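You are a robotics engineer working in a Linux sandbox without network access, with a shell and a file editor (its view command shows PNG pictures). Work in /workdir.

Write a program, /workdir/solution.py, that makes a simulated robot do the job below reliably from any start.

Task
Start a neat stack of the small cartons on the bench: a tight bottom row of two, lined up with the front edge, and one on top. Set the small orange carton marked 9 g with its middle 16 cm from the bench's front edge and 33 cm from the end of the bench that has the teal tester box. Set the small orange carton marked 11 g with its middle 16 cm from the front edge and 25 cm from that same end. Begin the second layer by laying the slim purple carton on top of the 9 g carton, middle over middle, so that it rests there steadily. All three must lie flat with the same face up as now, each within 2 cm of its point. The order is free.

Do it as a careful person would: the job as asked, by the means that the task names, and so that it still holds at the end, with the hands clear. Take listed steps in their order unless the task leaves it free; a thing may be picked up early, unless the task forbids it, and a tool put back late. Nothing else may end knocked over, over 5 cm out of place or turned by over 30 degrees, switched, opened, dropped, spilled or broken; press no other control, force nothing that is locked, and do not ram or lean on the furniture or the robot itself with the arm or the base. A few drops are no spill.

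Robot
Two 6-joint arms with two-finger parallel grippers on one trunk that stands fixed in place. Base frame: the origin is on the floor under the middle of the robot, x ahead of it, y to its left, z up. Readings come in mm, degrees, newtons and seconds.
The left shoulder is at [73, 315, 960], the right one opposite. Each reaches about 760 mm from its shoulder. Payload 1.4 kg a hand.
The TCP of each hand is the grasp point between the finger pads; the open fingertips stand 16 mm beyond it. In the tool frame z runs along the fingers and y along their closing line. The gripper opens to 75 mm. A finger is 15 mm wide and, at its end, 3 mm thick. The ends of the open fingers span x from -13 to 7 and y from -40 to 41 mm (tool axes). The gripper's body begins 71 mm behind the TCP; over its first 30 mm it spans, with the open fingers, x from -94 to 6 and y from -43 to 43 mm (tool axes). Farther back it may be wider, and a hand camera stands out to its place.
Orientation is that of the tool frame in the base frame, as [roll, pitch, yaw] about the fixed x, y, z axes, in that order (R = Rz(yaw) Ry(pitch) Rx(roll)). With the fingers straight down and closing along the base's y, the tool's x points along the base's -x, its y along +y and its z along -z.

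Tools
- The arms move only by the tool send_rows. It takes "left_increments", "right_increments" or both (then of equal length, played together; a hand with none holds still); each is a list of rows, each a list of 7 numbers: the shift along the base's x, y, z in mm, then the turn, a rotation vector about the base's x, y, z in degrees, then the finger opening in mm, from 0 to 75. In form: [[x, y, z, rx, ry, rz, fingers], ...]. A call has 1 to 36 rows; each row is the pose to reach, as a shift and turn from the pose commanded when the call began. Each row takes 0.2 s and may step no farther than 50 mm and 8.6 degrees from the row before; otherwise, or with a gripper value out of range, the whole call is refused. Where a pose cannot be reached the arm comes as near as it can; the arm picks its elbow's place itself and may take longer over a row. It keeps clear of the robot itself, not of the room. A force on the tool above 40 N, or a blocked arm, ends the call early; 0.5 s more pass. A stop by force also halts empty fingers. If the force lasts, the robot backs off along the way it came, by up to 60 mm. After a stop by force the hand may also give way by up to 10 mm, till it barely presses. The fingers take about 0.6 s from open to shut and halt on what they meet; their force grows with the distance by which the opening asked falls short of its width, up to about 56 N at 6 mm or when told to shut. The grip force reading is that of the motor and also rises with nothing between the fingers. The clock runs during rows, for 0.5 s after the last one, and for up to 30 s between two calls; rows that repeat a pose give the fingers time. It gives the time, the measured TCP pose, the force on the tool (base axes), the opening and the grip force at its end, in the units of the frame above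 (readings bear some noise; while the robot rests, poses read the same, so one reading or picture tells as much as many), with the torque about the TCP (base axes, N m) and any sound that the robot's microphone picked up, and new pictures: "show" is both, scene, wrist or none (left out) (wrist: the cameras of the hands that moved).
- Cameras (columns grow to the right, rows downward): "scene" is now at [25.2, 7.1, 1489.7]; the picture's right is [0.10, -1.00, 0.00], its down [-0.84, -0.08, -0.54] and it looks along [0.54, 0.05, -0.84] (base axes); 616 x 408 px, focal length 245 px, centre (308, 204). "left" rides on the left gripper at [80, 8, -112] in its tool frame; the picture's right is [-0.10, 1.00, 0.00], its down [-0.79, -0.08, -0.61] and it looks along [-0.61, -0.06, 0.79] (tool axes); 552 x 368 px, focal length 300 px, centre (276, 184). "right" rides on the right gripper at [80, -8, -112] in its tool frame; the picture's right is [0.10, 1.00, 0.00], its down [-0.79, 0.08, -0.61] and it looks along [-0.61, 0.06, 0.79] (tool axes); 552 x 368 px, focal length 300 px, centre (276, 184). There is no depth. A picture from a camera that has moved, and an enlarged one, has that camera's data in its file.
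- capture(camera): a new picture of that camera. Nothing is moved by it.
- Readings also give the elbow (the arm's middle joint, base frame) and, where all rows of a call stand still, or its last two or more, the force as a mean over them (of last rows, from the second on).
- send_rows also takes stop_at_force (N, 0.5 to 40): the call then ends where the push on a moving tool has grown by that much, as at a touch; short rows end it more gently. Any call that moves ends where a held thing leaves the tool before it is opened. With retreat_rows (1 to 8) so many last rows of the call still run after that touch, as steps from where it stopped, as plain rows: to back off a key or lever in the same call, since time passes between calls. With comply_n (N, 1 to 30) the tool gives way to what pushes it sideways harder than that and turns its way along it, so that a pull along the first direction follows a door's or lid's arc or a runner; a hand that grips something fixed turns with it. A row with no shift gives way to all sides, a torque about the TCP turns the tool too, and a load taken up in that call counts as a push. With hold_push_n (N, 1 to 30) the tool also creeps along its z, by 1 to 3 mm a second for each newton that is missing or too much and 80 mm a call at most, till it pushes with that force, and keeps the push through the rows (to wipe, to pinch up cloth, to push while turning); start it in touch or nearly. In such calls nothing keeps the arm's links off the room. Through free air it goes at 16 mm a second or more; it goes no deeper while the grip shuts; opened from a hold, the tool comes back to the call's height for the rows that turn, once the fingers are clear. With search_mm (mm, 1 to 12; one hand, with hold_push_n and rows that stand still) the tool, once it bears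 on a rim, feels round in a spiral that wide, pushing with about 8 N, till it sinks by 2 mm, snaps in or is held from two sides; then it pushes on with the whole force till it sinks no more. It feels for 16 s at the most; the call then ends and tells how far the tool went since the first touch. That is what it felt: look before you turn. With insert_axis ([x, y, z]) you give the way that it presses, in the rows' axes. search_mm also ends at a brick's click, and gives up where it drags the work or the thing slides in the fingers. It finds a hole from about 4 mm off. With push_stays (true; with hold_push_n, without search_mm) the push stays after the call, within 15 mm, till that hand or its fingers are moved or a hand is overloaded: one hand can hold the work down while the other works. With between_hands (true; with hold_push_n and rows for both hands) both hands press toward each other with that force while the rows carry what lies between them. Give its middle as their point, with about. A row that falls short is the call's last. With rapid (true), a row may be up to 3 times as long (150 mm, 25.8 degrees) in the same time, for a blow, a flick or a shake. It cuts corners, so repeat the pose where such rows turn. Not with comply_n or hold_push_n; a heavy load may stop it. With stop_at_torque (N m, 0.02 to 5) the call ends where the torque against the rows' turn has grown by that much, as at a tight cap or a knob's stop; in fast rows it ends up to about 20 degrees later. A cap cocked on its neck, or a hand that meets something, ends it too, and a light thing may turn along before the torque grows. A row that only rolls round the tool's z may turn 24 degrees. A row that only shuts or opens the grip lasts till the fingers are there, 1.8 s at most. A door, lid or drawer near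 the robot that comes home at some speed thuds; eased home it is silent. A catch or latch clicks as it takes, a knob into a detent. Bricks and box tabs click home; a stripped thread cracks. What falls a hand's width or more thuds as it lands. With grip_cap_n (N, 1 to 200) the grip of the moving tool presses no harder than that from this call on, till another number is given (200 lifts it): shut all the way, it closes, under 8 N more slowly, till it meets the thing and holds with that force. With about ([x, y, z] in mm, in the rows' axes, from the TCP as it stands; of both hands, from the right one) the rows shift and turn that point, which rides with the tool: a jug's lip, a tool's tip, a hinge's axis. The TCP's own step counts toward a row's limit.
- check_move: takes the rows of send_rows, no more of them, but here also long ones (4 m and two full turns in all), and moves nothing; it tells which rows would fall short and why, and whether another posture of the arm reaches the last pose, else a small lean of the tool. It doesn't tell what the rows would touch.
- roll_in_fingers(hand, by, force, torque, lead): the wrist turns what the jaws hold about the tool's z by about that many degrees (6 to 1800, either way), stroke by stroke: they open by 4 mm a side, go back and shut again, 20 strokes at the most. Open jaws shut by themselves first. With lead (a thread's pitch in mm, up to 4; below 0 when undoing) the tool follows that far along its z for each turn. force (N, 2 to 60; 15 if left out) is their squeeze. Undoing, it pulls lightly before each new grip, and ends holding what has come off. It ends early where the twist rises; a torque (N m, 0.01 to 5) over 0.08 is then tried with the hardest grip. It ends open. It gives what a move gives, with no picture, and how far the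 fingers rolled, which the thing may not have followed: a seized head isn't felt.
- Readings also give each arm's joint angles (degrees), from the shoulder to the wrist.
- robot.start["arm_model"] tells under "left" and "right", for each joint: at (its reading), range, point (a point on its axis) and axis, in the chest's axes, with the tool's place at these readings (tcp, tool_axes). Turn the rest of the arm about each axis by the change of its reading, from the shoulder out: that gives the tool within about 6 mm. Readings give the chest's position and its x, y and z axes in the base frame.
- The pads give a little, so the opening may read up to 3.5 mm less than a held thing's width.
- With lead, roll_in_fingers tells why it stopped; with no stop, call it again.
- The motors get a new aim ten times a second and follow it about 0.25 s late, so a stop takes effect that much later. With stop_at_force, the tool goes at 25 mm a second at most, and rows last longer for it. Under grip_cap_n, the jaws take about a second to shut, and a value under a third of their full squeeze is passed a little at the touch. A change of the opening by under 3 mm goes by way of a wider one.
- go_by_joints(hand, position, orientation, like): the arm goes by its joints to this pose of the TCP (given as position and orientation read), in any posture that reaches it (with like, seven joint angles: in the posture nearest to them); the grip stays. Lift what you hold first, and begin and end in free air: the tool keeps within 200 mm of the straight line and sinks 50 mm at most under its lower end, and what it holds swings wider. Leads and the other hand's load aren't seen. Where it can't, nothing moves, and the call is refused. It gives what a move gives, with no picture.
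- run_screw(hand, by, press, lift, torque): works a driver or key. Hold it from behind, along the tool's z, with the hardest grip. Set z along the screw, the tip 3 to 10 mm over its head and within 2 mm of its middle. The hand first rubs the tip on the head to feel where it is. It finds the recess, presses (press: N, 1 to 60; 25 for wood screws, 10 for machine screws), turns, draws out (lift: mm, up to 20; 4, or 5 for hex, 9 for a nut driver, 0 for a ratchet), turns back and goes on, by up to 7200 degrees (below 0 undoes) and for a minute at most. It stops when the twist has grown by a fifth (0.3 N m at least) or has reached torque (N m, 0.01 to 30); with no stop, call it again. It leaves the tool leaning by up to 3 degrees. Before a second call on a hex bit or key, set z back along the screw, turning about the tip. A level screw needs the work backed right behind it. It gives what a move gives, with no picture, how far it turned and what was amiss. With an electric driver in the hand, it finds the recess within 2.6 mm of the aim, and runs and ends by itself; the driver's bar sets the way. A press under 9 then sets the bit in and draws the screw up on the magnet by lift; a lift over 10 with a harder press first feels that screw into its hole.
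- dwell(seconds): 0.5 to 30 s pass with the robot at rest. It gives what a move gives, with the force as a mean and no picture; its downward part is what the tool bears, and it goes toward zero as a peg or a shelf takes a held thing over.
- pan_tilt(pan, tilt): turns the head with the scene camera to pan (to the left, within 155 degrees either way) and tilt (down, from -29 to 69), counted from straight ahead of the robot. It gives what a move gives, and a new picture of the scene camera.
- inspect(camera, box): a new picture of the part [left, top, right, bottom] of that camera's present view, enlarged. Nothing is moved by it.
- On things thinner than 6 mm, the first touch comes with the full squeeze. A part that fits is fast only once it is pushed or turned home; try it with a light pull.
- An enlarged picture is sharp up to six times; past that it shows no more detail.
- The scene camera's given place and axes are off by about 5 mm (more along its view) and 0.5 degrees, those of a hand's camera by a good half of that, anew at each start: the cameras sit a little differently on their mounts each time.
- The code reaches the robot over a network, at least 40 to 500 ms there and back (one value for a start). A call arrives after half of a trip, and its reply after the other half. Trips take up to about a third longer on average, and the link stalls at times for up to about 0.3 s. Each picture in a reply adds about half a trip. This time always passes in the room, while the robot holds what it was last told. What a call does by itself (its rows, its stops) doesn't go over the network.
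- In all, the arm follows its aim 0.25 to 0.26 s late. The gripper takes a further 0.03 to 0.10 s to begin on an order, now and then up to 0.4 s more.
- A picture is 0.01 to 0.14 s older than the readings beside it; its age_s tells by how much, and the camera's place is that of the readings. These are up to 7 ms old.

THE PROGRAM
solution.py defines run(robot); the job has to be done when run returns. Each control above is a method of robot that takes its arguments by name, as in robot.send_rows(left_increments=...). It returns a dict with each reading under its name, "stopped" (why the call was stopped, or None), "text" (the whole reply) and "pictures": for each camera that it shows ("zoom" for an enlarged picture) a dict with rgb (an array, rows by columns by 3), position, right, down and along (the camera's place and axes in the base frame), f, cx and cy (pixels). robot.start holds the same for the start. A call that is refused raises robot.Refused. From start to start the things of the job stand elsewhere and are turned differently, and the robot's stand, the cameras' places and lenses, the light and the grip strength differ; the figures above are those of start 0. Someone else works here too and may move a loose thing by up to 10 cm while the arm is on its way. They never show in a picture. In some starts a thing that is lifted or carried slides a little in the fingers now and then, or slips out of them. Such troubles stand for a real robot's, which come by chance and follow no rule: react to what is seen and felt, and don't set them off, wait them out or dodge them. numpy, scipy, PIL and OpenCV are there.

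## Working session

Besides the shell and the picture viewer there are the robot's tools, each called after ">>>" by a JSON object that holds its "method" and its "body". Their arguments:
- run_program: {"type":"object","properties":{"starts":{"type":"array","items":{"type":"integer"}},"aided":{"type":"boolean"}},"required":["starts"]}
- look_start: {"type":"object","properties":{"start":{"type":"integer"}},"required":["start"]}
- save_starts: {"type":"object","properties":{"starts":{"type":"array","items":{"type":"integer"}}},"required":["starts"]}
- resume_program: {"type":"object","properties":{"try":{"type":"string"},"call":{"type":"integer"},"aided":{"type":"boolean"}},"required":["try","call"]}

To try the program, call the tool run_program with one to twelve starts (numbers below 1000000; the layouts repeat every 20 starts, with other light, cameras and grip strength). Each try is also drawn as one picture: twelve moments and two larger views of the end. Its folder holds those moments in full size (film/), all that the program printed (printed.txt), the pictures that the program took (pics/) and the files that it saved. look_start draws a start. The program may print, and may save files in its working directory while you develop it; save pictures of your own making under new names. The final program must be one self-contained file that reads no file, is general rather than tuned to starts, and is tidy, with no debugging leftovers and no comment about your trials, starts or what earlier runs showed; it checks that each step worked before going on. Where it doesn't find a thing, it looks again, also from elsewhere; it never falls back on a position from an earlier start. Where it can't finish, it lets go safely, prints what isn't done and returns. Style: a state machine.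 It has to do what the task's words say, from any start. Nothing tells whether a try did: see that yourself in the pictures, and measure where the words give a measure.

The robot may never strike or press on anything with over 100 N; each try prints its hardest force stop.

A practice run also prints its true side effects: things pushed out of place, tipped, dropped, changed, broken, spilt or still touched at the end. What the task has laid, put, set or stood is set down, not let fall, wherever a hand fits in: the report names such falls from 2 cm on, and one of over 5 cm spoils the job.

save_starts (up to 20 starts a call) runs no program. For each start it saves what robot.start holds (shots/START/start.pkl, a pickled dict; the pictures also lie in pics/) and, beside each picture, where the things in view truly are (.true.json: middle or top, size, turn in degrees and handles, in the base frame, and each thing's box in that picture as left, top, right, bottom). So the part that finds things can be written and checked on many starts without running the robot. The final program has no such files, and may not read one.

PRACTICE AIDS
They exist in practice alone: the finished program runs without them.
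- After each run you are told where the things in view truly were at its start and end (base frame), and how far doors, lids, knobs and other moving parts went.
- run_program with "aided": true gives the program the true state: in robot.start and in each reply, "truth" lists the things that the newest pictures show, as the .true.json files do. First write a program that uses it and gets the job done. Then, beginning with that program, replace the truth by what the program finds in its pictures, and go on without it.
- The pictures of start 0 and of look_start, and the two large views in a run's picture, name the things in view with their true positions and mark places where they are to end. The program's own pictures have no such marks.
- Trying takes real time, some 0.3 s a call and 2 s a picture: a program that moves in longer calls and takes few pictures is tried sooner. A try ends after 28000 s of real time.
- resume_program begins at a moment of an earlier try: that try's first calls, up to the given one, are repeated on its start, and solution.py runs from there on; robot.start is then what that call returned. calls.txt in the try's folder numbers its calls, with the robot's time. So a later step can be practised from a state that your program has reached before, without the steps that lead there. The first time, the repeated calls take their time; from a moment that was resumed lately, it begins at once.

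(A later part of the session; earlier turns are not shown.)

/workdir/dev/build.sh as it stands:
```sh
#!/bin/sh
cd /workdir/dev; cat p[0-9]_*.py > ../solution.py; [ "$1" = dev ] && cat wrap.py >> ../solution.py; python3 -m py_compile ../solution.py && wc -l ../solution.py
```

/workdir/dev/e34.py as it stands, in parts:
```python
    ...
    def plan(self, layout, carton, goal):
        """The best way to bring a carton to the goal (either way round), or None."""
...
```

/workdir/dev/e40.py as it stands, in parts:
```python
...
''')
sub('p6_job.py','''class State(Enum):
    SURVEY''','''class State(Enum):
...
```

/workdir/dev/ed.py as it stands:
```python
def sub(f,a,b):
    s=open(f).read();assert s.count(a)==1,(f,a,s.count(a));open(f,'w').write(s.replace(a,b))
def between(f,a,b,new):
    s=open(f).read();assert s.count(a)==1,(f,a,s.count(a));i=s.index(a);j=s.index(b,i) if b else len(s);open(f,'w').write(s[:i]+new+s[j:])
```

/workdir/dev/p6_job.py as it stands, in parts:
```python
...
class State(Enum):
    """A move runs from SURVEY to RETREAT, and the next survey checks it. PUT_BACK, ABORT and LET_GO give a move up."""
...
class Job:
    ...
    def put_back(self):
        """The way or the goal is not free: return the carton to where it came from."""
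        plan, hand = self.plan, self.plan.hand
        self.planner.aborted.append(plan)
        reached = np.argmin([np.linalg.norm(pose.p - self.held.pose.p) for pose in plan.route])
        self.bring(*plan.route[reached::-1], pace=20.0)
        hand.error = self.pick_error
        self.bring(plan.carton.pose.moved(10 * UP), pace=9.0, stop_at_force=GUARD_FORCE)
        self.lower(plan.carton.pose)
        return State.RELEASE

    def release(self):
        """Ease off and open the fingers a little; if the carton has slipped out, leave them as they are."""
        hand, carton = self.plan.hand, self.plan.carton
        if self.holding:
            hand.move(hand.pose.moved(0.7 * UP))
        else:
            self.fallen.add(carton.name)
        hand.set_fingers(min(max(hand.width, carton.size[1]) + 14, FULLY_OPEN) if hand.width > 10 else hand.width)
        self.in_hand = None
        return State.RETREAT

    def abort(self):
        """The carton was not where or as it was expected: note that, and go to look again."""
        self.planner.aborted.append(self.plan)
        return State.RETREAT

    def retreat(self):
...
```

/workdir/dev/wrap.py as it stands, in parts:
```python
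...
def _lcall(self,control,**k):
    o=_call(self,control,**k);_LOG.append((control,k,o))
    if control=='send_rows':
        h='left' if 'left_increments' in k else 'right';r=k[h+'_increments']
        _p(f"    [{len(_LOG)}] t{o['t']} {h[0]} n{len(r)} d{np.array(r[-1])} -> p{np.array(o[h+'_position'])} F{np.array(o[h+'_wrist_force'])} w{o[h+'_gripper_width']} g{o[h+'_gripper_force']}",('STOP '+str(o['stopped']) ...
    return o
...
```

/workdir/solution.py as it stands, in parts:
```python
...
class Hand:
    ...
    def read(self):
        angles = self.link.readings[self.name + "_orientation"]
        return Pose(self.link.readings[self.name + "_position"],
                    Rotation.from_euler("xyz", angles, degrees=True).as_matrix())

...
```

```bash
cd /workdir/dev; grep -B4 STOP ../runs/016_start93/trace.txt | grep -v "miss\|TRUE \[.*\] .* .*$" | cut -c1-175; echo; grep -h "w[45][0-9].[0-9] g[12][0-9]\|w2[0-9].[0-9] g[12][0-9]" ../runs/016_start93/trace.txt | cut -c1-150 | head -30; cat t27.py
```

```text
    [18] t37.0 l n2 d[0. 0. 0. 0. 0. 0. 0.] -> p[403.4 141.9 817.3] F[-4.1  1.7  2.6] w49.9 g21.7  
    error [-4.8 -5.3  6.2 -1.5  1.1  3.6] held [398.3 136.6 811. ] yaw -0.5 tilt 0.1
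== carry [18]
    [19] t39.3 l n4 d[ 6.7 -2.6 38.9 -1.3 -2.   0.2  0. ] -> p[406.8 142.9 846.1] F[-2.   0.4 -0.5] w22.0 g0.1 STOP stopped in row 4 (left hand): the held thing left the tool;
--
    [35] t71.2 l n2 d[ 0.  0.  0. -0. -0. -0.  0.] -> p[402.9 145.1 817.4] F[-1.3 -0.7  3.5] w49.6 g21.5  
    error [-4.7 -5.3  6.  -1.3  1.2  3.5] held [397.6 139.8 811. ] yaw 0.3 tilt 0.2
== carry [35]
    [36] t73.9 l n4 d[ 7.3 -1.  39.8 -0.5 -2.1  1.   0. ] -> p[403.4 145.4 844.4] F[-0.9  1.   0.5] w23.9 g0.0 STOP stopped in row 4 (left hand): the held thing left the tool;
--
== carry [52]
    [53] t107.8 l n4 d[ 7.1 -1.2 38.9 -2.1 -1.7  0.4  0. ] -> p[405.3 146.5 842.8] F[-1.1 -1.  -2.4] w49.7 g21.1  
    [55] t116.2 l n30 d[   4.2 -121.8  -10.6    2.5    2.2  -91.7    0. ] -> p[415.6  27.1 842.8] F[ 3.8 -2.1  0.3] w26.1 g0.1 STOP stopped in row 30 (left hand): the held thi
--
== carry [97]
    [98] t205.1 r n6 d[ 5.6 -0.2 58.9  1.1 -2.   0.2  0. ] -> p[ 400.4 -236.9  863.7] F[-0.3  0.4 -3. ] w49.7 g21.3  
    [100] t213.0 r n30 d[ 13.4 193.5 -11.2  -1.2   1.8  90.5   0. ] -> p[418.9 -44.5 862.5] F[-2.6 -1.8 -0.4] w25.9 g0.0 STOP stopped in row 30 (right hand): the held thing le
--
== carry [145]
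    [146] t304.1 r n4 d[ 2.8 -0.5 35.7  1.6 -1.3  0.7  0. ] -> p[ 432.  -177.8  843.2] F[-0.8 -0.6 -2.5] w22.6 g21.0  
    [148] t308.8 r n30 d[-85.3 213.   -8.8  -2.2   1.   92.5   0. ] -> p[ 350.7 -166.7  845.6] F[-2.6 -1.7  0. ] w0.1 g17.1 STOP stopped in row 14 (right hand): the held thing

    [18] t37.0 l n2 d[0. 0. 0. 0. 0. 0. 0.] -> p[403.4 141.9 817.3] F[-4.1  1.7  2.6] w49.9 g21.7  
    [35] t71.2 l n2 d[ 0.  0.  0. -0. -0. -0.  0.] -> p[402.9 145.1 817.4] F[-1.3 -0.7  3.5] w49.6 g21.5  
    [52] t106.0 l n2 d[ 0.  0.  0.  0. -0.  0.  0.] -> p[404.6 143.9 817.5] F[-3.2  1.6  1.5] w49.7 g21.3  
    [53] t107.8 l n4 d[ 7.1 -1.2 38.9 -2.1 -1.7  0.4  0. ] -> p[405.3 146.5 842.8] F[-1.1 -1.  -2.4] w49.7 g21.1  
    [70] t149.7 l n2 d[ 0.  0.  0. -0. -0.  0.  0.] -> p[413.2  35.7 818.9] F[0.7 2.2 2.8] w49.4 g22.7  
    [71] t151.5 l n4 d[ 6.4 -3.  41.  -0.8 -2.   0.7  0. ] -> p[413.9  36.1 842.7] F[-0.5  0.9 -3.3] w49.4 g22.7  
    [73] t156.4 l n16 d[ -7.3 -19.5 -12.2   0.1   1.2 -10.    0. ] -> p[409.7  16.4 841. ] F[ 2.5 -1.2 -0.2] w49.4 g22.7  
    [75] t160.3 l n8 d[ -0.6   3.  -17.4   1.1   0.3  -0.3   0. ] -> p[409.6  16.8 827. ] F[-0.1  0.2  1.1] w49.4 g23.1  
    [77] t163.1 l n2 d[ 4.   0.9  9.3 -1.2 -1.1  0.6  0. ] -> p[410.3  18.9 824.7] F[ 7.9 -5.2 -2.6] w49.4 g22.9  
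    [78] t164.4 l n2 d[ 0.8 -1.8  4.2 -0.2 -0.2 -0.4  0. ] -> p[409.   19.6 825.2] F[-0.2 -0.6 -2.7] w49.4 g22.8  
    [79] t166.7 l n3 d[ -5.4   3.2 -23.6   1.    1.8   0.4   0. ] -> p[408.8  19.2 819.2] F[-1.6  0.7  2.7] w49.4 g22.8  
    [80] t168.2 l n3 d[ 1.9 -0.1 -7.7  0.2 -0.7 -0.2  0. ] -> p[409.8  18.6 818.7] F[0.8 0.2 5.9] w49.4 g22.8  
    [82] t170.9 l n2 d[-3.1  2.3  3.6  0.5  0.7 -0.   0. ] -> p[409.6  18.5 818.9] F[ 2.8 -0.8  4.9] w49.4 g22.6  
    [97] t202.9 r n2 d[ 0.  0.  0. -0.  0. -0.  0.] -> p[ 400.2 -234.7  816.9] F[1.2 0.3 2.8] w49.7 g21.0  
    [98] t205.1 r n6 d[ 5.6 -0.2 58.9  1.1 -2.   0.2  0. ] -> p[ 400.4 -236.9  863.7] F[-0.3  0.4 -3. ] w49.7 g21.3  
    [115] t247.1 r n2 d[ 0.  0.  0. -0. -0.  0.  0.] -> p[413.1 -56.5 817.9] F[1.5 1.2 2.1] w49.8 g21.2  
    [116] t248.8 r n4 d[ 5.7  1.7 37.5  1.3 -1.1  0.4  0. ] -> p[412.8 -58.1 842.6] F[-0.5 -0.1 -2.7] w49.8 g21.0  
    [118] t253.7 r n16 d[ -8.2  15.5 -12.   -0.4   1.2  14.3   0. ] -> p[408.9 -41.7 840.4] F[-0.6 -0.2 -0.3] w49.8 g21.5  
    [120] t257.6 r n8 d[ -3.8  -4.2 -18.   -2.3  -0.1  -0.6   0. ] -> p[405.3 -43.4 826.1] F[ 0.  -1.1  0.3] w49.8 g20.8  
    [122] t260.3 r n2 d[ 1.5 -2.9 -0.8  0.7  0.   0.1  0. ] -> p[403.9 -46.3 820.8] F[-1.6 -0.2 -0.6] w49.8 g20.4  
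    [123] t261.6 r n2 d[ 3.1  1.7  6.2  0.4 -0.4  0.   0. ] -> p[405.1 -47.1 822.3] F[-1.7 -0.5 -2. ] w49.8 g21.3  
    [124] t263.2 r n3 d[  0.5   2.  -11.3  -0.4  -0.4  -0.1   0. ] -> p[407.4 -44.4 818.6] F[-2.7 -2.4  0.9] w49.8 g20.8  
    [125] t264.9 r n3 d[ -4.3  -3.  -11.9  -0.5   0.7  -0.2   0. ] -> p[408.  -43.5 818. ] F[2.6 0.8 6.2] w49.8 g20.9  
    [127] t267.7 r n2 d[-1.4 -1.   3.9 -0.2  0.3  0.   0. ] -> p[407.9 -43.3 818.2] F[-0.3 -0.5  3.6] w49.8 g20.7  
    [145] t302.3 r n2 d[0. 0. 0. 0. 0. 0. 0.] -> p[ 432.1 -176.8  817.8] F[-0.9 -0.8  1.5] w22.6 g21.1  
    [146] t304.1 r n4 d[ 2.8 -0.5 35.7  1.6 -1.3  0.7  0. ] -> p[ 432.  -177.8  843.2] F[-0.8 -0.6 -2.5] w22.6 g21.0  
    [167] t342.9 r n2 d[0. 0. 0. 0. 0. 0. 0.] -> p[ 380.1 -162.1  820.1] F[3.1 0.6 0.3] w22.2 g21.1  
    [168] t344.7 r n4 d[ 6.2 -2.6 29.4 -0.3 -0.9 -1.1  0. ] -> p[ 382.7 -164.5  845.3] F[-0.1  0.6 -1.2] w22.2 g21.1  
    [170] t352.5 r n30 d[-34.8 208.8 -10.4  -0.6   0.6  66.    0. ] -> p[353.1  43.7 843.1] F[-2.1 -2.2 -0.9] w22.2 g21.0  
    [172] t357.6 r n15 d[53.4 -2.7  7.7 -5.5 -0.2 -0.   0. ] -> p[406.3  43.7 854.9] F[-1.8 -0.3  1.4] w22.2 g21.4  
import re,glob,sys
for p in sorted(glob.glob('../runs/'+sys.argv[1]+'/trace.txt')):
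    st=None;w0=None;name=''
    for l in open(p):
        m=re.match(r'== (\w+)',l)
        if m: st=m[1]
        m=re.match(r'\s+plan (\S+)',l)
        if m: name=m[1];w0=None
        m=re.match(r'\s+\[(\d+)\] t(\S+) \w n(\d+) .* w(\S+) g(\S+)(.*)',l)
        if m:
            w=float(m[4])
            if st=='grasp':w0=w;t0=float(m[2]);n0=int(m[1])
            elif st in('carry','line_up','set_down') and w0 and (w<w0-5 or 'held thing' in m[6]):
                print(p.split('/')[2],name,st,'call+',int(m[1])-n0,'t+%.1f'%(float(m[2])-t0),'n',m[3],re.findall(r'row \d+',m[6]));w0=None
```

```bash
cd /workdir; ls runs/016_start93 | head -20; sed -n '15,24p' runs/016_start93/calls.txt | cut -c1-260; grep -c "left the tool" runs/016_start93/calls.txt
```

```text
calls.txt
ctx.pkl
film
film.png
log.pkl
pics
printed.txt
solution.py
trace.txt
15 29.8 s capture
16 33.5 s send_rows
17 34.0 s capture
18 37.0 s send_rows
19 39.3 s send_rows
20 39.7 s capture
21 41.7 s send_rows
22 44.1 s send_rows
23 47.4 s send_rows
24 48.9 s pan_tilt
0
```

```bash
cd /workdir/dev; cat > e41.py <<'E'
from ed import *
sub('p6_job.py','''        else:
            self.fallen.add(carton.name)
''','''        else:
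            print(f"The {carton.name} slipped out of the fingers.")
            self.fallen.add(carton.name)
''')
sub('p6_job.py','''        self.planner.aborted.append(self.plan)
        return State.RETREAT
''','''        print(f"The {self.plan.carton.name} could not be gripped where it was seen; looking again.")
        self.planner.aborted.append(self.plan)
        return State.RETREAT
''')
sub('p6_job.py','''        plan, hand = self.plan, self.plan.hand
        self.planner.aborted.append(plan)
''','''        plan, hand = self.plan, self.plan.hand
        print(f"The way is not free for the {plan.carton.name}; putting it back.")
        self.planner.aborted.append(plan)
''')
E
PYTHONPATH=. python3 e41.py; ./build.sh; cd ..; awk 'length>120' solution.py; grep -n "truth\|open(\|pickle\|_LOG\|INJECT\|practice" solution.py; tail -c 300 solution.py; md5sum solution.py; cp solution.py dev/final_v1.py; python3 - <<'E'
import re
s=open('/workdir/solution.py').read()
print(len(re.findall(r'\n\n\n\n',s)), [s[m.start()-40:m.end()+10] for m in re.finditer(r'[^\n]\n\n# -----',s)])
E
```

```text
1514 ../solution.py
s place" for name in COLOURS if not self.is_done(name, GOOD)]
        faults += [f"the {name} does not have its top up" for name in sorted(self.turned_over)]
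        print(f"Not done: {'; '.join(faults)}." if faults else "Done: the three cartons are stacked.")


def run(robot):
    Job(robot).run()
a583a7520cb7db646a6db5927eb44aeb  solution.py
0 []
```

>>> {"method": "run_program", "body": {"starts": [1000,1001,1002,1003,1004,1005,1006,1007,1008,1009], "aided": false}}

```text
start 1000: the program ran to its end; ended at 163 s after 93 calls; force stops 0; side effects: none; picture: runs/017_start1000/film.png
truly, at the start (base frame, mm): 9 g roller box middle [452.0, 423.0, 811.0], turned 180.0 degrees; bench top top [700.0, 550.0, 800.0], turned 180.0 degrees; 11 g roller box middle [426.0, -72.0, 811.0], turned 180.0 degrees; 12 mm spark plug box middle [594.0, 64.0, 811.0], turned 180.0 degrees; sundries drawer middle [493.0, 68.0, 679.0], slid to 0.0 (shut 0.0, open 330.0); plugs drawer middle [493.0, 550.0, 679.0], slid to 0.0 (shut 0.0, open 330.0)
truly, at the end (base frame, mm): 9 g roller box middle [458.0, 72.0, 811.0], turned 90.0 degrees; bench top top [700.0, 550.0, 800.0], turned 180.0 degrees; 11 g roller box middle [457.0, -5.0, 811.0], turned -91.0 degrees; 12 mm spark plug box middle [456.0, 73.0, 833.0], turned 90.0 degrees
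truly, parts that move: sundries drawer slides from 0 (shut) to 330 (open) mm: 0 at the start, 0 to 0 on the way, 0 at the end; plugs drawer slides from 0 (shut) to 330 (open) mm: 0 at the start, 0 to 0 on the way, 0 at the end; test button slides from 0 (shut) to 4 (open) mm: -0 at the start, -0 to -0 on the way, -0 at the end
Done: the three cartons are stacked.

start 1001: the program ran to its end; ended at 192 s after 104 calls; force stops 0; side effects: none; picture: runs/017_start1001/film.png
truly, at the start (base frame, mm): 9 g roller box middle [490.0, 137.0, 811.0], turned 180.0 degrees; bench top top [750.0, 500.0, 800.0], turned 180.0 degrees; 11 g roller box middle [507.0, -173.0, 811.0], turned 180.0 degrees; 12 mm spark plug box middle [638.0, -127.0, 811.0], turned 180.0 degrees; plugs drawer middle [543.0, 500.0, 679.0], slid to 0.0 (shut 0.0, open 330.0); blackened bulb middle [750.0, -168.0, 832.0], turned 180.0 degrees; sundries drawer middle [543.0, 18.0, 679.0], slid to 0.0 (shut 0.0, open 330.0); indicator bulb middle [750.0, -133.0, 832.0], turned 180.0 degrees; bulb rack middle [750.0, -151.0, 812.0], turned 180.0 degrees; indicator bulb middle [750.0, -98.0, 832.0], turned 180.0 degrees
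truly, at the end (base frame, mm): 9 g roller box middle [508.0, 26.0, 811.0], turned 90.0 degrees; bench top top [750.0, 500.0, 800.0], turned 180.0 degrees; 11 g roller box middle [506.0, -52.0, 811.0], turned -90.0 degrees; 12 mm spark plug box middle [506.0, 27.0, 833.0], turned -90.0 degrees
truly, parts that move: plugs drawer slides from 0 (shut) to 330 (open) mm: 0 at the start, 0 to 0 on the way, 0 at the end; sundries drawer slides from 0 (shut) to 330 (open) mm: 0 at the start, 0 to 0 on the way, 0 at the end; test button slides from 0 (shut) to 4 (open) mm: -0 at the start, -0 to -0 on the way, -0 at the end; tester power switch turns from -12 (shut) to 12 (open) degrees: -12 at the start, -12 to -12 on the way, -12 at the end
The 9 g carton could not be gripped where it was seen; looking again.
Done: the three cartons are stacked.

start 1002: the program ran to its end; ended at 185 s after 89 calls; force stops 0; side effects: none; picture: runs/017_start1002/film.png
truly, at the start (base frame, mm): 9 g roller box middle [446.0, 184.0, 811.0], turned 180.0 degrees; bench top top [700.0, 500.0, 800.0], turned 180.0 degrees; 11 g roller box middle [463.0, -234.0, 811.0], turned 180.0 degrees; 12 mm spark plug box middle [542.0, -136.0, 811.0], turned 180.0 degrees; plugs drawer middle [493.0, 500.0, 679.0], slid to 0.0 (shut 0.0, open 330.0)
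truly, at the end (base frame, mm): 9 g roller box middle [456.0, 26.0, 811.0], turned 90.0 degrees; bench top top [700.0, 500.0, 800.0], turned 180.0 degrees; 11 g roller box middle [457.0, -51.0, 811.0], turned -90.0 degrees; 12 mm spark plug box middle [454.0, 28.0, 833.0], turned -90.0 degrees
truly, parts that move: plugs drawer slides from 0 (shut) to 330 (open) mm: 0 at the start, 0 to 0 on the way, 0 at the end; sundries drawer slides from 0 (shut) to 330 (open) mm: 0 at the start, 0 to 0 on the way, 0 at the end; tester power switch turns from -12 (shut) to 12 (open) degrees: -12 at the start, -12 to -12 on the way, -12 at the end; test button slides from 0 (shut) to 4 (open) mm: -0 at the start, -0 to -0 on the way, -0 at the end
Done: the three cartons are stacked.

start 1003: the program ran to its end; ended at 202 s after 89 calls; force stops 0; side effects: none; picture: runs/017_start1003/film.png
truly, at the start (base frame, mm): 9 g roller box middle [397.0, 228.0, 811.0], turned 180.0 degrees; bench top top [650.0, 450.0, 800.0], turned 180.0 degrees; 11 g roller box middle [401.0, -215.0, 811.0], turned 180.0 degrees; 12 mm spark plug box middle [519.0, -141.0, 811.0], turned 180.0 degrees; sundries drawer middle [443.0, -32.0, 679.0], slid to 0.0 (shut 0.0, open 330.0); indicator bulb middle [650.0, -175.0, 832.0], turned 180.0 degrees; indicator bulb middle [650.0, -140.0, 832.0], turned 180.0 degrees; blackened bulb middle [650.0, -210.0, 832.0], turned 180.0 degrees; bulb rack middle [650.0, -194.0, 812.0], turned 180.0 degrees
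truly, at the end (base frame, mm): 9 g roller box middle [407.0, -24.0, 811.0], turned 89.0 degrees; bench top top [650.0, 450.0, 800.0], turned 180.0 degrees; 11 g roller box middle [408.0, -101.0, 811.0], turned -90.0 degrees; 12 mm spark plug box middle [404.0, -24.0, 833.0], turned -90.0 degrees; plugs drawer middle [443.0, 450.0, 679.0], slid to 0.0 (shut 0.0, open 330.0)
truly, parts that move: sundries drawer slides from 0 (shut) to 330 (open) mm: 0 at the start, 0 to 0 on the way, 0 at the end; plugs drawer slides from 0 (shut) to 330 (open) mm: 0 at the start, 0 to 0 on the way, 0 at the end
Done: the three cartons are stacked.

start 1004: the program ran to its end; ended at 276 s after 136 calls; force stops 0; side effects: none; picture: runs/017_start1004/film.png
truly, at the start (base frame, mm): 9 g roller box middle [439.0, 220.0, 811.0], turned 180.0 degrees; bench top top [700.0, 500.0, 800.0], turned 180.0 degrees; 11 g roller box middle [436.0, -152.0, 811.0], turned 180.0 degrees; 12 mm spark plug box middle [548.0, -51.0, 811.0], turned 180.0 degrees; plugs drawer middle [493.0, 500.0, 679.0], slid to 0.0 (shut 0.0, open 330.0); sundries drawer middle [493.0, 18.0, 679.0], slid to 0.0 (shut 0.0, open 330.0); blackened bulb middle [700.0, -106.0, 832.0], turned 180.0 degrees; indicator bulb middle [700.0, -71.0, 832.0], turned 180.0 degrees; indicator bulb middle [700.0, -36.0, 832.0], turned 180.0 degrees; bulb rack middle [700.0, -89.0, 812.0], turned 180.0 degrees
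truly, at the end (base frame, mm): 9 g roller box middle [455.0, 29.0, 811.0], turned 90.0 degrees; bench top top [700.0, 500.0, 800.0], turned 180.0 degrees; 11 g roller box middle [457.0, -53.0, 811.0], turned -90.0 degrees; 12 mm spark plug box middle [453.0, 27.0, 833.0], turned -90.0 degrees
truly, parts that move: plugs drawer slides from 0 (shut) to 330 (open) mm: 0 at the start, 0 to 0 on the way, 0 at the end; sundries drawer slides from 0 (shut) to 330 (open) mm: 0 at the start, 0 to 0 on the way, 0 at the end; tester power switch turns from -12 (shut) to 12 (open) degrees: -12 at the start, -12 to -12 on the way, -12 at the end; test button slides from 0 (shut) to 4 (open) mm: -0 at the start, -0 to -0 on the way, -0 at the end
The 9 g carton could not be gripped where it was seen; looking again.
The 9 g carton slipped out of the fingers.
The 9 g carton slipped out of the fingers.
Done: the three cartons are stacked.

start 1005: the program ran to its end; ended at 180 s after 98 calls; force stops 0; side effects: none; picture: runs/017_start1005/film.png
truly, at the start (base frame, mm): 9 g roller box middle [456.0, 215.0, 811.0], turned 180.0 degrees; bench top top [700.0, 500.0, 800.0], turned 180.0 degrees; 11 g roller box middle [474.0, -150.0, 811.0], turned 180.0 degrees; 12 mm spark plug box middle [567.0, -58.0, 811.0], turned 180.0 degrees; plugs drawer middle [493.0, 500.0, 679.0], slid to 0.0 (shut 0.0, open 330.0); sundries drawer middle [493.0, 18.0, 679.0], slid to 0.0 (shut 0.0, open 330.0)
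truly, at the end (base frame, mm): 9 g roller box middle [458.0, 26.0, 811.0], turned 89.0 degrees; bench top top [700.0, 500.0, 800.0], turned 180.0 degrees; 11 g roller box middle [458.0, -51.0, 811.0], turned -91.0 degrees; 12 mm spark plug box middle [455.0, 25.0, 833.0], turned -90.0 degrees
truly, parts that move: plugs drawer slides from 0 (shut) to 330 (open) mm: 0 at the start, 0 to 0 on the way, 0 at the end; sundries drawer slides from 0 (shut) to 330 (open) mm: 0 at the start, 0 to 0 on the way, 0 at the end; tester power switch turns from -12 (shut) to 12 (open) degrees: -12 at the start, -12 to -12 on the way, -12 at the end; test button slides from 0 (shut) to 4 (open) mm: -0 at the start, -0 to -0 on the way, -0 at the end
The 11 g carton could not be gripped where it was seen; looking again.
Done: the three cartons are stacked.

start 1006: the program ran to its end; ended at 331 s after 175 calls; force stops 0; side effects: none; picture: runs/017_start1006/film.png
truly, at the start (base frame, mm): 9 g roller box middle [436.0, 194.0, 811.0], turned 180.0 degrees; bench top top [700.0, 450.0, 800.0], turned 180.0 degrees; 11 g roller box middle [445.0, -220.0, 811.0], turned 180.0 degrees; 12 mm spark plug box middle [537.0, -171.0, 811.0], turned 180.0 degrees; plugs drawer middle [493.0, 450.0, 679.0], slid to 0.0 (shut 0.0, open 330.0); sundries drawer middle [493.0, -32.0, 679.0], slid to 0.0 (shut 0.0, open 330.0)
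truly, at the end (base frame, mm): 9 g roller box middle [459.0, -19.0, 811.0], turned 90.0 degrees; bench top top [700.0, 450.0, 800.0], turned 180.0 degrees; 11 g roller box middle [458.0, -99.0, 811.0], turned -90.0 degrees; 12 mm spark plug box middle [457.0, -20.0, 833.0], turned -90.0 degrees
truly, parts that move: plugs drawer slides from 0 (shut) to 330 (open) mm: 0 at the start, 0 to 0 on the way, 0 at the end; sundries drawer slides from 0 (shut) to 330 (open) mm: 0 at the start, 0 to 0 on the way, 0 at the end; test button slides from 0 (shut) to 4 (open) mm: -0 at the start, -0 to -0 on the way, -0 at the end
The 11 g carton slipped out of the fingers.
The 11 g carton slipped out of the fingers.
The 11 g carton slipped out of the fingers.
The purple carton slipped out of the fingers.
Done: the three cartons are stacked.

start 1007: the program ran to its end; ended at 185 s after 97 calls; force stops 0; side effects: none; picture: runs/017_start1007/film.png
truly, at the start (base frame, mm): 9 g roller box middle [371.0, 276.0, 811.0], turned 180.0 degrees; bench top top [650.0, 500.0, 800.0], turned 180.0 degrees; 11 g roller box middle [356.0, -112.0, 811.0], turned 180.0 degrees; 12 mm spark plug box middle [503.0, -21.0, 811.0], turned 180.0 degrees; plugs drawer middle [443.0, 500.0, 679.0], slid to 0.0 (shut 0.0, open 330.0); sundries drawer middle [443.0, 18.0, 679.0], slid to 0.0 (shut 0.0, open 330.0); 743 drive belt pack middle [662.0, 511.0, 811.0], turned -83.0 degrees; indicator bulb middle [650.0, -99.0, 832.0], turned 180.0 degrees; indicator bulb middle [650.0, -64.0, 832.0], turned 180.0 degrees; blackened bulb middle [650.0, -134.0, 832.0], turned 180.0 degrees
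truly, at the end (base frame, mm): 9 g roller box middle [408.0, 26.0, 811.0], turned 90.0 degrees; bench top top [650.0, 500.0, 800.0], turned 180.0 degrees; 11 g roller box middle [407.0, -51.0, 811.0], turned -90.0 degrees; 12 mm spark plug box middle [406.0, 25.0, 833.0], turned 90.0 degrees; plugs drawer middle [443.0, 500.0, 679.0], slid to 0.0 (shut 0.0, open 330.0)
truly, parts that move: plugs drawer slides from 0 (shut) to 330 (open) mm: 0 at the start, 0 to 0 on the way, 0 at the end; sundries drawer slides from 0 (shut) to 330 (open) mm: 0 at the start, 0 to 0 on the way, 0 at the end; tester power switch turns from -12 (shut) to 12 (open) degrees: -12 at the start, -12 to -12 on the way, -12 at the end
Done: the three cartons are stacked.

start 1008: the program ran to its end; ended at 1048 s after 529 calls; force stops 0; side effects: none; picture: runs/017_start1008/film.png
truly, at the start (base frame, mm): 9 g roller box middle [512.0, 162.0, 811.0], turned 180.0 degrees; bench top top [750.0, 550.0, 800.0], turned 180.0 degrees; 11 g roller box middle [472.0, -103.0, 811.0], turned 180.0 degrees; 12 mm spark plug box middle [658.0, -81.0, 811.0], turned 180.0 degrees; plugs drawer middle [543.0, 550.0, 679.0], slid to 0.0 (shut 0.0, open 330.0); sundries drawer middle [543.0, 68.0, 679.0], slid to 0.0 (shut 0.0, open 330.0)
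truly, at the end (base frame, mm): 9 g roller box middle [508.0, 78.0, 811.0], turned 90.0 degrees; bench top top [750.0, 550.0, 800.0], turned 180.0 degrees; 11 g roller box middle [510.0, -1.0, 811.0], turned -90.0 degrees; 12 mm spark plug box middle [680.0, -28.0, 811.0], turned 177.0 degrees
truly, parts that move: plugs drawer slides from 0 (shut) to 330 (open) mm: 0 at the start, 0 to 0 on the way, 0 at the end; sundries drawer slides from 0 (shut) to 330 (open) mm: 0 at the start, 0 to 0 on the way, 0 at the end; tester power switch turns from -12 (shut) to 12 (open) degrees: -12 at the start, -12 to -12 on the way, -12 at the end; test button slides from 0 (shut) to 4 (open) mm: -0 at the start, -0 to -0 on the way, -0 at the end
The purple carton could not be gripped where it was seen; looking again.
The purple carton could not be gripped where it was seen; looking again.
Not done: the purple carton is not set in its place.

start 1009: the program ran to its end; ended at 230 s after 126 calls; force stops 0; side effects: none; picture: runs/017_start1009/film.png
truly, at the start (base frame, mm): 9 g roller box middle [452.0, 140.0, 811.0], turned 180.0 degrees; bench top top [700.0, 500.0, 800.0], turned 180.0 degrees; 11 g roller box middle [435.0, -224.0, 811.0], turned 180.0 degrees; 12 mm spark plug box middle [568.0, -132.0, 811.0], turned 180.0 degrees; plugs drawer middle [493.0, 500.0, 679.0], slid to 0.0 (shut 0.0, open 330.0); blackened bulb middle [700.0, -165.0, 832.0], turned 180.0 degrees; indicator bulb middle [700.0, -130.0, 832.0], turned 180.0 degrees; bulb rack middle [700.0, -148.0, 812.0], turned 180.0 degrees; sundries drawer middle [493.0, 18.0, 679.0], slid to 0.0 (shut 0.0, open 330.0); indicator bulb middle [700.0, -95.0, 832.0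], turned 180.0 degrees
truly, at the end (base frame, mm): 9 g roller box middle [460.0, 30.0, 811.0], turned 90.0 degrees; bench top top [700.0, 500.0, 800.0], turned 180.0 degrees; 11 g roller box middle [458.0, -52.0, 811.0], turned -90.0 degrees; 12 mm spark plug box middle [461.0, 29.0, 833.0], turned -89.0 degrees; plugs drawer middle [493.0, 500.0, 679.0], slid to 0.0 (shut 0.0, open 330.0)
truly, parts that move: plugs drawer slides from 0 (shut) to 330 (open) mm: 0 at the start, 0 to 0 on the way, 0 at the end; sundries drawer slides from 0 (shut) to 330 (open) mm: 0 at the start, 0 to 0 on the way, 0 at the end; test button slides from 0 (shut) to 4 (open) mm: -0 at the start, -0 to -0 on the way, -0 at the end; tester power switch turns from -12 (shut) to 12 (open) degrees: -12 at the start, -12 to -12 on the way, -12 at the end
The 9 g carton slipped out of the fingers.
The 9 g carton slipped out of the fingers.
Done: the three cartons are stacked.
```

View /workdir/runs/017_start1008/film.png

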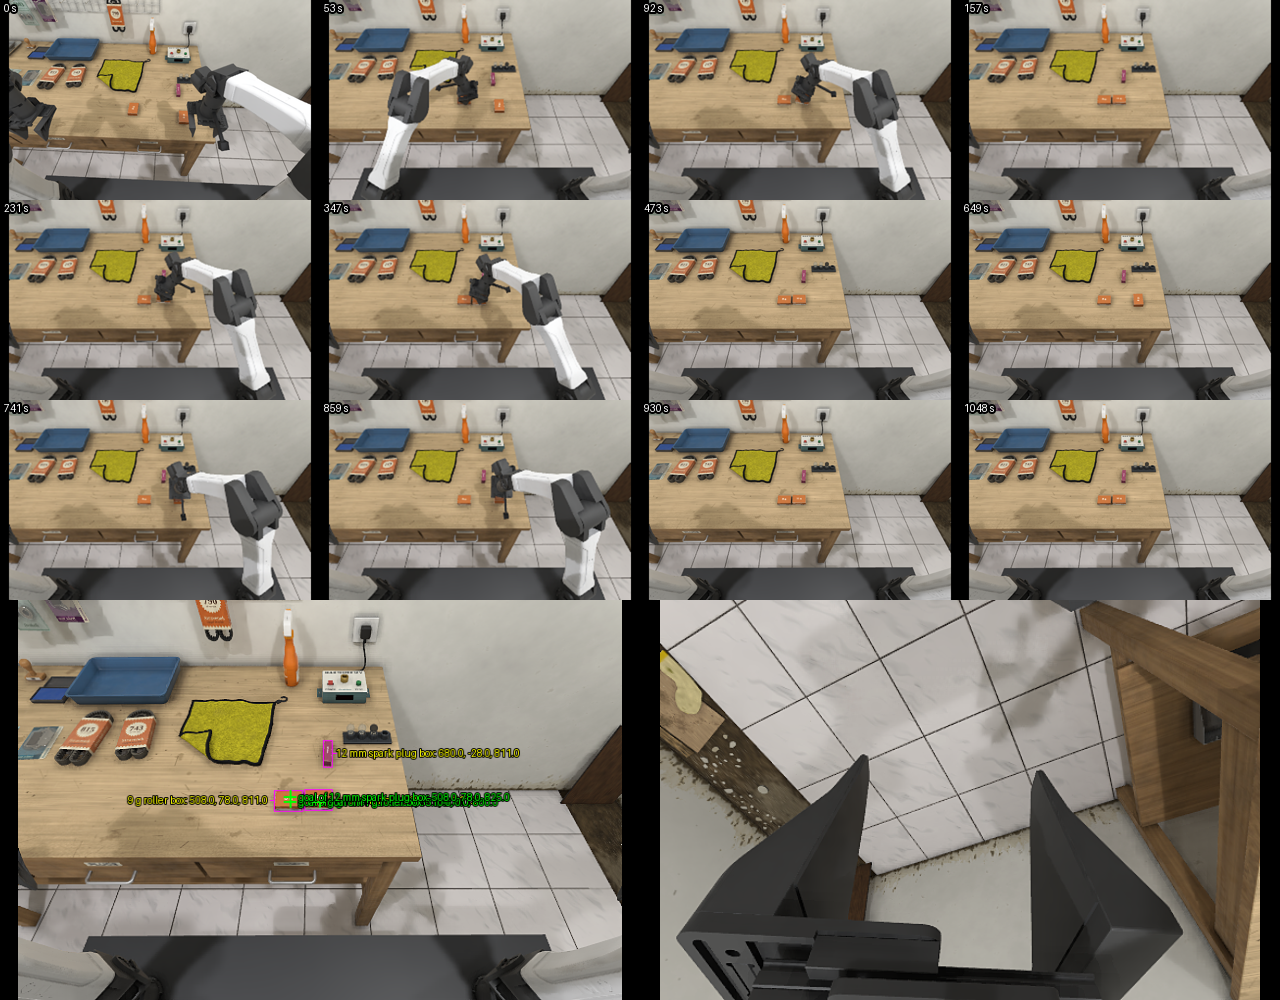

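```bash
cd /workdir/runs/017_start1008; ls pics | wc -l; grep pan_tilt calls.txt | tr '\n' ';'; ls pics | head -70 | tr '\n' ' '
```

```text
486
3 6.0 s pan_tilt;32 62.4 s pan_tilt;61 115.4 s pan_tilt;72 136.6 s pan_tilt;100 202.6 s pan_tilt;127 253.0 s pan_tilt;155 310.0 s pan_tilt;182 360.0 s pan_tilt;209 424.0 s pan_tilt;235 472.7 s pan_tilt;262 522.6 s pan_tilt;288 571.2 s pan_tilt;315 622.0 s pan_tilt;330 649.5 s pan_tilt;357 699.4 s pan_tilt;384 762.7 s pan_tilt;412 813.6 s pan_tilt;444 879.6 s pan_tilt;471 929.9 s pan_tilt;499 994.5 s pan_tilt;526 1044.2 s pan_tilt;000_left.json 000_left.png 000_right.json 000_right.png 000_scene.json 000_scene.png 003_scene.json 003_scene.png 004_zoom.json 004_zoom.png 005_zoom.json 005_zoom.png 007_zoom.json 007_zoom.png 008_zoom.json 008_zoom.png 011_left.json 011_left.png 013_left.json 013_left.png 016_left.json 016_left.png 018_left.json 018_left.png 022_left.json 022_left.png 025_left.json 025_left.png 027_left.json 027_left.png 033_left.json 033_left.png 040_scene.json 040_scene.png 041_zoom.json 041_zoom.png 042_zoom.json 042_zoom.png 043_zoom.json 043_zoom.png 044_zoom.json 044_zoom.png 047_right.json 047_right.png 050_right.json 050_right.png 052_right.json 052_right.png 055_right.json 055_right.png 058_right.json 058_right.png 061_right.json 061_right.png 064_right.json 064_right.png 070_right.json 070_right.png 076_scene.json 076_scene.png 077_zoom.json 077_zoom.png 078_zoom.json 078_zoom.png 079_zoom.json 079_zoom.png 080_zoom.json 080_zoom.png 083_right.json 083_right.png 
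```

```bash
cd /workdir/dev; cat t9.py; cat lib.py | head -40; cat t22.py
```

```text
from lib import *
import json,time,types
class Free:
    def distance(s,P): return np.full(P.shape[:-1],500.)
for i in range(20):
    s=pickle.load(open(f'../shots/{i}/start.pkl','rb'));th={}
    for c in ['scene','left','right']:
        for t in json.load(open(f'../shots/{i}/pics/000_{c}.true.json'))['things']:th.setdefault(t['name'],t)
    link=Link(types.SimpleNamespace(start=s));hands=[Hand(link,h) for h in('left','right')]
    top=np.array(th['bench top']['top']);b=Bench(Pose.level(top-[400,0,0],180),Pose.level(top-[0,800,0],-90))
    C={n:Carton(col,Pose.level([*th[k]['centre'][:2],800+SIZES[col][2]/2],0),n) for n,col,k in((NINE,'orange','9 g roller box'),(ELEVEN,'orange','11 g roller box'),(PURPLE,'purple','12 mm spark plug box'))}
    L=Layout(b,C,Free());line=f'{i:2d}';t0=time.time();P=Planner(hands)
    for k in range(6):
        w=[n for n in C if not L.in_place(n,5,4)]
        if not w:break
        p=P.next_move(L,w)
        if p is None:line+=' NONE';break
        tool=p.carton.pose@p.grip;lean=np.degrees(np.arccos(-tool.R[2,2]));f=lambda a:'%.0f,%.0f'%tuple(a[:2])
        line+=f" | {p.carton.name[:2]} {p.hand.name[0]} c{p.cost:.1f} L{lean:.0f} s{(p.grip.place(FINGERTIP))[0]:.0f} h{p.route[0].p[2]-811:.0f} st{f(p.route[-1].p-p.goal.p)} b{f(p.route[7].p-(p.route[0].p+p.route[-1].p)/2)} m{p.hand.margin(tool):.0f}"
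        L=L.after(p.carton.name,p.goal)
    print(line,'%.1fs'%(time.time()-t0))
r=hands[1].reach;print(r.upper,r.fore,r.last,r.wrist,r.zeros,r.shoulder_out)
import os,pickle,glob
_d=os.path.dirname(os.path.abspath(__file__))
DBG={}
exec(''.join(open(f).read() for f in sorted(glob.glob(_d+'/p[0-9]_*.py'))))
np.set_printoptions(precision=1,suppress=True,linewidth=220)
def rd(o,h): return Pose(o[h+'_position'],Rotation.from_euler('xyz',o[h+'_orientation'],degrees=True).as_matrix())
from sv import *
R=[];import lib;ex=lib.examine;Q=[]
def spy(v,r):
    o=ex(v,r);Q.append((r.colour,round(o[0],2),v.hidden.mean()>0));return o
lib.examine=spy
for run,j,i,L in surveys(sys.argv[1]):
    if j==0:
        f=Fake(L,i,0);sc=f.head_view('pan_tilt');b=Bench.find(sc);rise=-find_cartons(f,sc,b)[1];off=None
    f=Fake(L,i,rise);sc=f.head_view('pan_tilt');b=Bench.find(sc);C,r=fc(f,sc,b);T,B=truth(L[i][2])
    if len(C)<3: print('MISSING',run,i,list(C));continue
    B=B[0];bc=np.array(B.get('centre',B.get('top')))
    for n,c in C.items():
        if n not in T: continue
        t=T[n];ff,fe=b.measure(c.pose.p);e=np.array([ff-(t['centre'][0]-bc[0]+400),fe-(t['centre'][1]-bc[1]+800),c.pose.p[2]-t['centre'][2],wrap(c.pose.yaw-b.front.yaw-t['yaw'],180)])
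        cov=any(o.lift>c.lift+4 and c.covers(o.pose.p) for o in C.values());row=c.colour=='orange' and np.linalg.norm(C[NINE].pose.p-C[ELEVEN].pose.p)<95
        R.append((run,i,n,'covered' if cov else 'top' if c.lift>4 else 'row' if row else 'alone',e,np.linalg.norm(c.pose.p[:2]-b.point(160,290)[:2])<60))
for kind in('alone','row','covered','top'):
    A=np.array([r[4] for r in R if r[3]==kind and r[5]]);print(kind,len(A),'mean',A.mean(0),'sd',A.std(0),'max',np.abs(A).max(0))
D={}
for r in R:
    if r[5]:D.setdefault(r[0],[]).append(r)
for run,rs in D.items():
    m=np.median([r[4] for r in rs],0)
    for r in rs:
        if np.linalg.norm((r[4]-m)[:3])>3 or abs(r[4][3])>2: print(' odd',r[:4],r[4]-m)
for col in('orange','purple'):print(col,np.sort([q[1] for q in Q if q[0]==col])[:30].round(2).tolist())
```

```bash
cd /workdir/dev; cat sv.py; cat > t40.py <<'E'
from lib import *
import re
rows=[]
for p in sorted(glob.glob('../runs/0*_start*/log.pkl')):
    tr=open(p.replace('log.pkl','trace.txt')).read() if os.path.exists(p.replace('log.pkl','trace.txt')) else ''
    if 'ABORT' not in tr.upper(): continue
    L=pickle.load(open(p,'rb'))
    last={}
    for i,(c,k,o) in enumerate(L):
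        for t in o.get('truth') or []:
            if 'centre' not in t or 'drawer' in t['name']: continue
            n=t['name'];c_=np.array(t['centre'],float)
            if 'bulb' in n and 'rack' not in n: continue
            if n in last and np.linalg.norm(c_-last[n][0])>25 and abs(c_[2]-last[n][0][2])<2:
                j=last[n][1]
                held=any(L[m][2].get(h+'_gripper_force',0)>10 for m in range(j,i+1) for h in('left','right'))
                if not held: rows.append(1);print(p[8:-8],n[:6],j,i,last[n][0][:2],'->',c_[:2],'d',(c_-last[n][0])[:2],'%.0f'%np.linalg.norm(c_-last[n][0]),'yaw',last[n][2],t['yaw'])
            last[n]=(c_,i,t['yaw'])
E
python3 t40.py
```

```text
from lib import *
import re,sys
class Fake(Link):
    def __init__(s,L,i,rise):
        s.head_rise=rise;s.z=[]
        for c,k,o in L[i+1:]:
            if c!='inspect':break
            s.z.append((np.array(k['box']),o))
        s.pt=L[i][2];s.far=0
    def call(s,c,**k):
        if c=='pan_tilt':return s.pt
        b,o=min(s.z,key=lambda z:np.abs(z[0]-k['box']).sum());s.far=max(s.far,np.abs(b-k['box']).max());return o
def surveys(pat):
    for path in sorted(glob.glob('../runs/'+pat)):
        L=pickle.load(open(path+'/log.pkl','rb'));idx=[i for i,x in enumerate(L) if x[0]=='pan_tilt']
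        if path.endswith('006_start9'): idx=idx[:4]
        for j,i in enumerate(idx): yield path.split('/')[-1],j,i,L
def fc(f,sc,b):
    found,r=find_cartons(f,sc,b);return by_name(found,{}),r
def truth(o):
    return {n:t for t in o.get('truth') or [] for n,k in ((NINE,'9 '),(ELEVEN,'11'),(PURPLE,'12')) if t['name'][:2]==k},[t for t in o.get('truth') or [] if t['name']=='bench top']
import lib,atexit
_CF='/tmp/rough.pkl';_C=pickle.load(open(_CF,'rb')) if os.path.exists(_CF) else {};_sc=lib.sight_cartons
def _cached(v,b,col):
    key=(float(v.light.sum()),round(float(v.pose.p[2])),col)
    if key not in _C:_C[key]=[(k.pose.p,k.pose.R) for k in _sc(v,b,col)]
    return [Carton(col,Pose(*x)) for x in _C[key]]
lib.sight_cartons=_cached;atexit.register(lambda:pickle.dump(_C,open(_CF,'wb')))
008_start17 9 g ro 11 12 [436.  42.] -> [412.  13.] d [-24. -29.] 38 yaw 180.0 -179.0Traceback (most recent call last):
  File "/workdir/dev/t40.py", line 18, in <module>
    last[n]=(c_,i,t['yaw'])
                  ~^^^^^^^
KeyError: 'yaw'
```

```bash
cd /workdir/dev; sed -i "s/if 'centre' not in t or/if 'centre' not in t or 'yaw' not in t or/" t40.py; python3 t40.py
```

```text
008_start17 9 g ro 11 12 [436.  42.] -> [412.  13.] d [-24. -29.] 38 yaw 180.0 -179.0
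008_start21 11 g r 11 12 [ 507. -173.] -> [ 510. -236.] d [  3. -63.] 63 yaw 180.0 179.0
008_start34 11 g r 11 12 [ 512. -140.] -> [ 419. -175.] d [-93. -35.] 99 yaw -180.0 -172.0
009_start40 11 g r 11 12 [426. -72.] -> [459. -86.] d [ 33. -14.] 36 yaw 180.0 -180.0
009_start40 11 g r 12 13 [459. -86.] -> [ 502. -104.] d [ 43. -18.] 47 yaw -180.0 179.0
009_start41 11 g r 32 33 [ 506. -172.] -> [484. -77.] d [-22.  95.] 98 yaw 178.0 177.0
009_start42 9 g ro 9 10 [446. 184.] -> [384. 195.] d [-62.  11.] 63 yaw 180.0 179.0
009_start42 9 g ro 10 11 [384. 195.] -> [356. 200.] d [-28.   5.] 28 yaw 179.0 179.0
009_start48 9 g ro 13 14 [512. 162.] -> [504. 230.] d [-8. 68.] 68 yaw 180.0 -178.0
010_start50 9 g ro 34 35 [444. 174.] -> [468. 206.] d [24. 32.] 40 yaw 180.0 -175.0
010_start51 11 g r 9 10 [ 448. -190.] -> [ 354. -166.] d [-94.  24.] 97 yaw 180.0 -178.0
010_start53 9 g ro 9 10 [399. 144.] -> [353.  88.] d [-46. -56.] 72 yaw 180.0 179.0
010_start53 9 g ro 10 11 [353.  88.] -> [336.  67.] d [-17. -21.] 27 yaw 179.0 179.0
010_start55 11 g r 15 16 [ 443. -123.] -> [514. -63.] d [71. 60.] 93 yaw 180.0 178.0
010_start56 9 g ro 11 12 [503. 242.] -> [499. 302.] d [-4. 60.] 60 yaw 180.0 180.0
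010_start57 9 g ro 7 8 [436.  42.] -> [441. 102.] d [ 5. 60.] 60 yaw 180.0 179.0
010_start57 9 g ro 9 10 [442. 104.] -> [444. 133.] d [ 2. 29.] 29 yaw 179.0 179.0
011_start63 12 mm  62 63 [ 519. -141.] -> [ 568. -104.] d [49. 37.] 61 yaw 180.0 -179.0
011_start63 12 mm  63 64 [ 568. -104.] -> [594. -86.] d [26. 18.] 32 yaw -179.0 -179.0
011_start71 12 mm  93 94 [521. -32.] -> [552. -77.] d [ 31. -45.] 55 yaw -79.0 -80.0
012_start65 9 g ro 40 41 [456. 215.] -> [428. 255.] d [-28.  40.] 49 yaw -180.0 174.0
012_start71 9 g ro 38 39 [435. 212.] -> [477. 179.] d [ 42. -33.] 53 yaw 180.0 -178.0
013_start76 11 g r 43 44 [529. -82.] -> [470. -90.] d [-59.  -8.] 60 yaw 180.0 -179.0
013_start78 11 g r 7 8 [ 355. -170.] -> [ 339. -226.] d [-16. -56.] 58 yaw 180.0 -179.0
014_start82 9 g ro 11 12 [446. 184.] -> [458. 241.] d [12. 57.] 58 yaw 180.0 180.0
014_start82 9 g ro 13 14 [459. 244.] -> [465. 272.] d [ 6. 28.] 29 yaw -180.0 -180.0
014_start84 12 mm  66 67 [548. -51.] -> [591. -62.] d [ 43. -11.] 44 yaw 180.0 179.0
014_start86 9 g ro 38 39 [436. 194.] -> [448. 135.] d [ 12. -59.] 60 yaw 180.0 177.0
014_start86 9 g ro 39 40 [448. 135.] -> [454. 107.] d [  6. -28.] 29 yaw 177.0 177.0
014_start87 11 g r 13 14 [ 356. -112.] -> [409. -97.] d [53. 15.] 55 yaw -180.0 -177.0
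016_start101 12 mm  67 68 [ 638. -127.] -> [652. -70.] d [14. 57.] 59 yaw 180.0 -174.0
```

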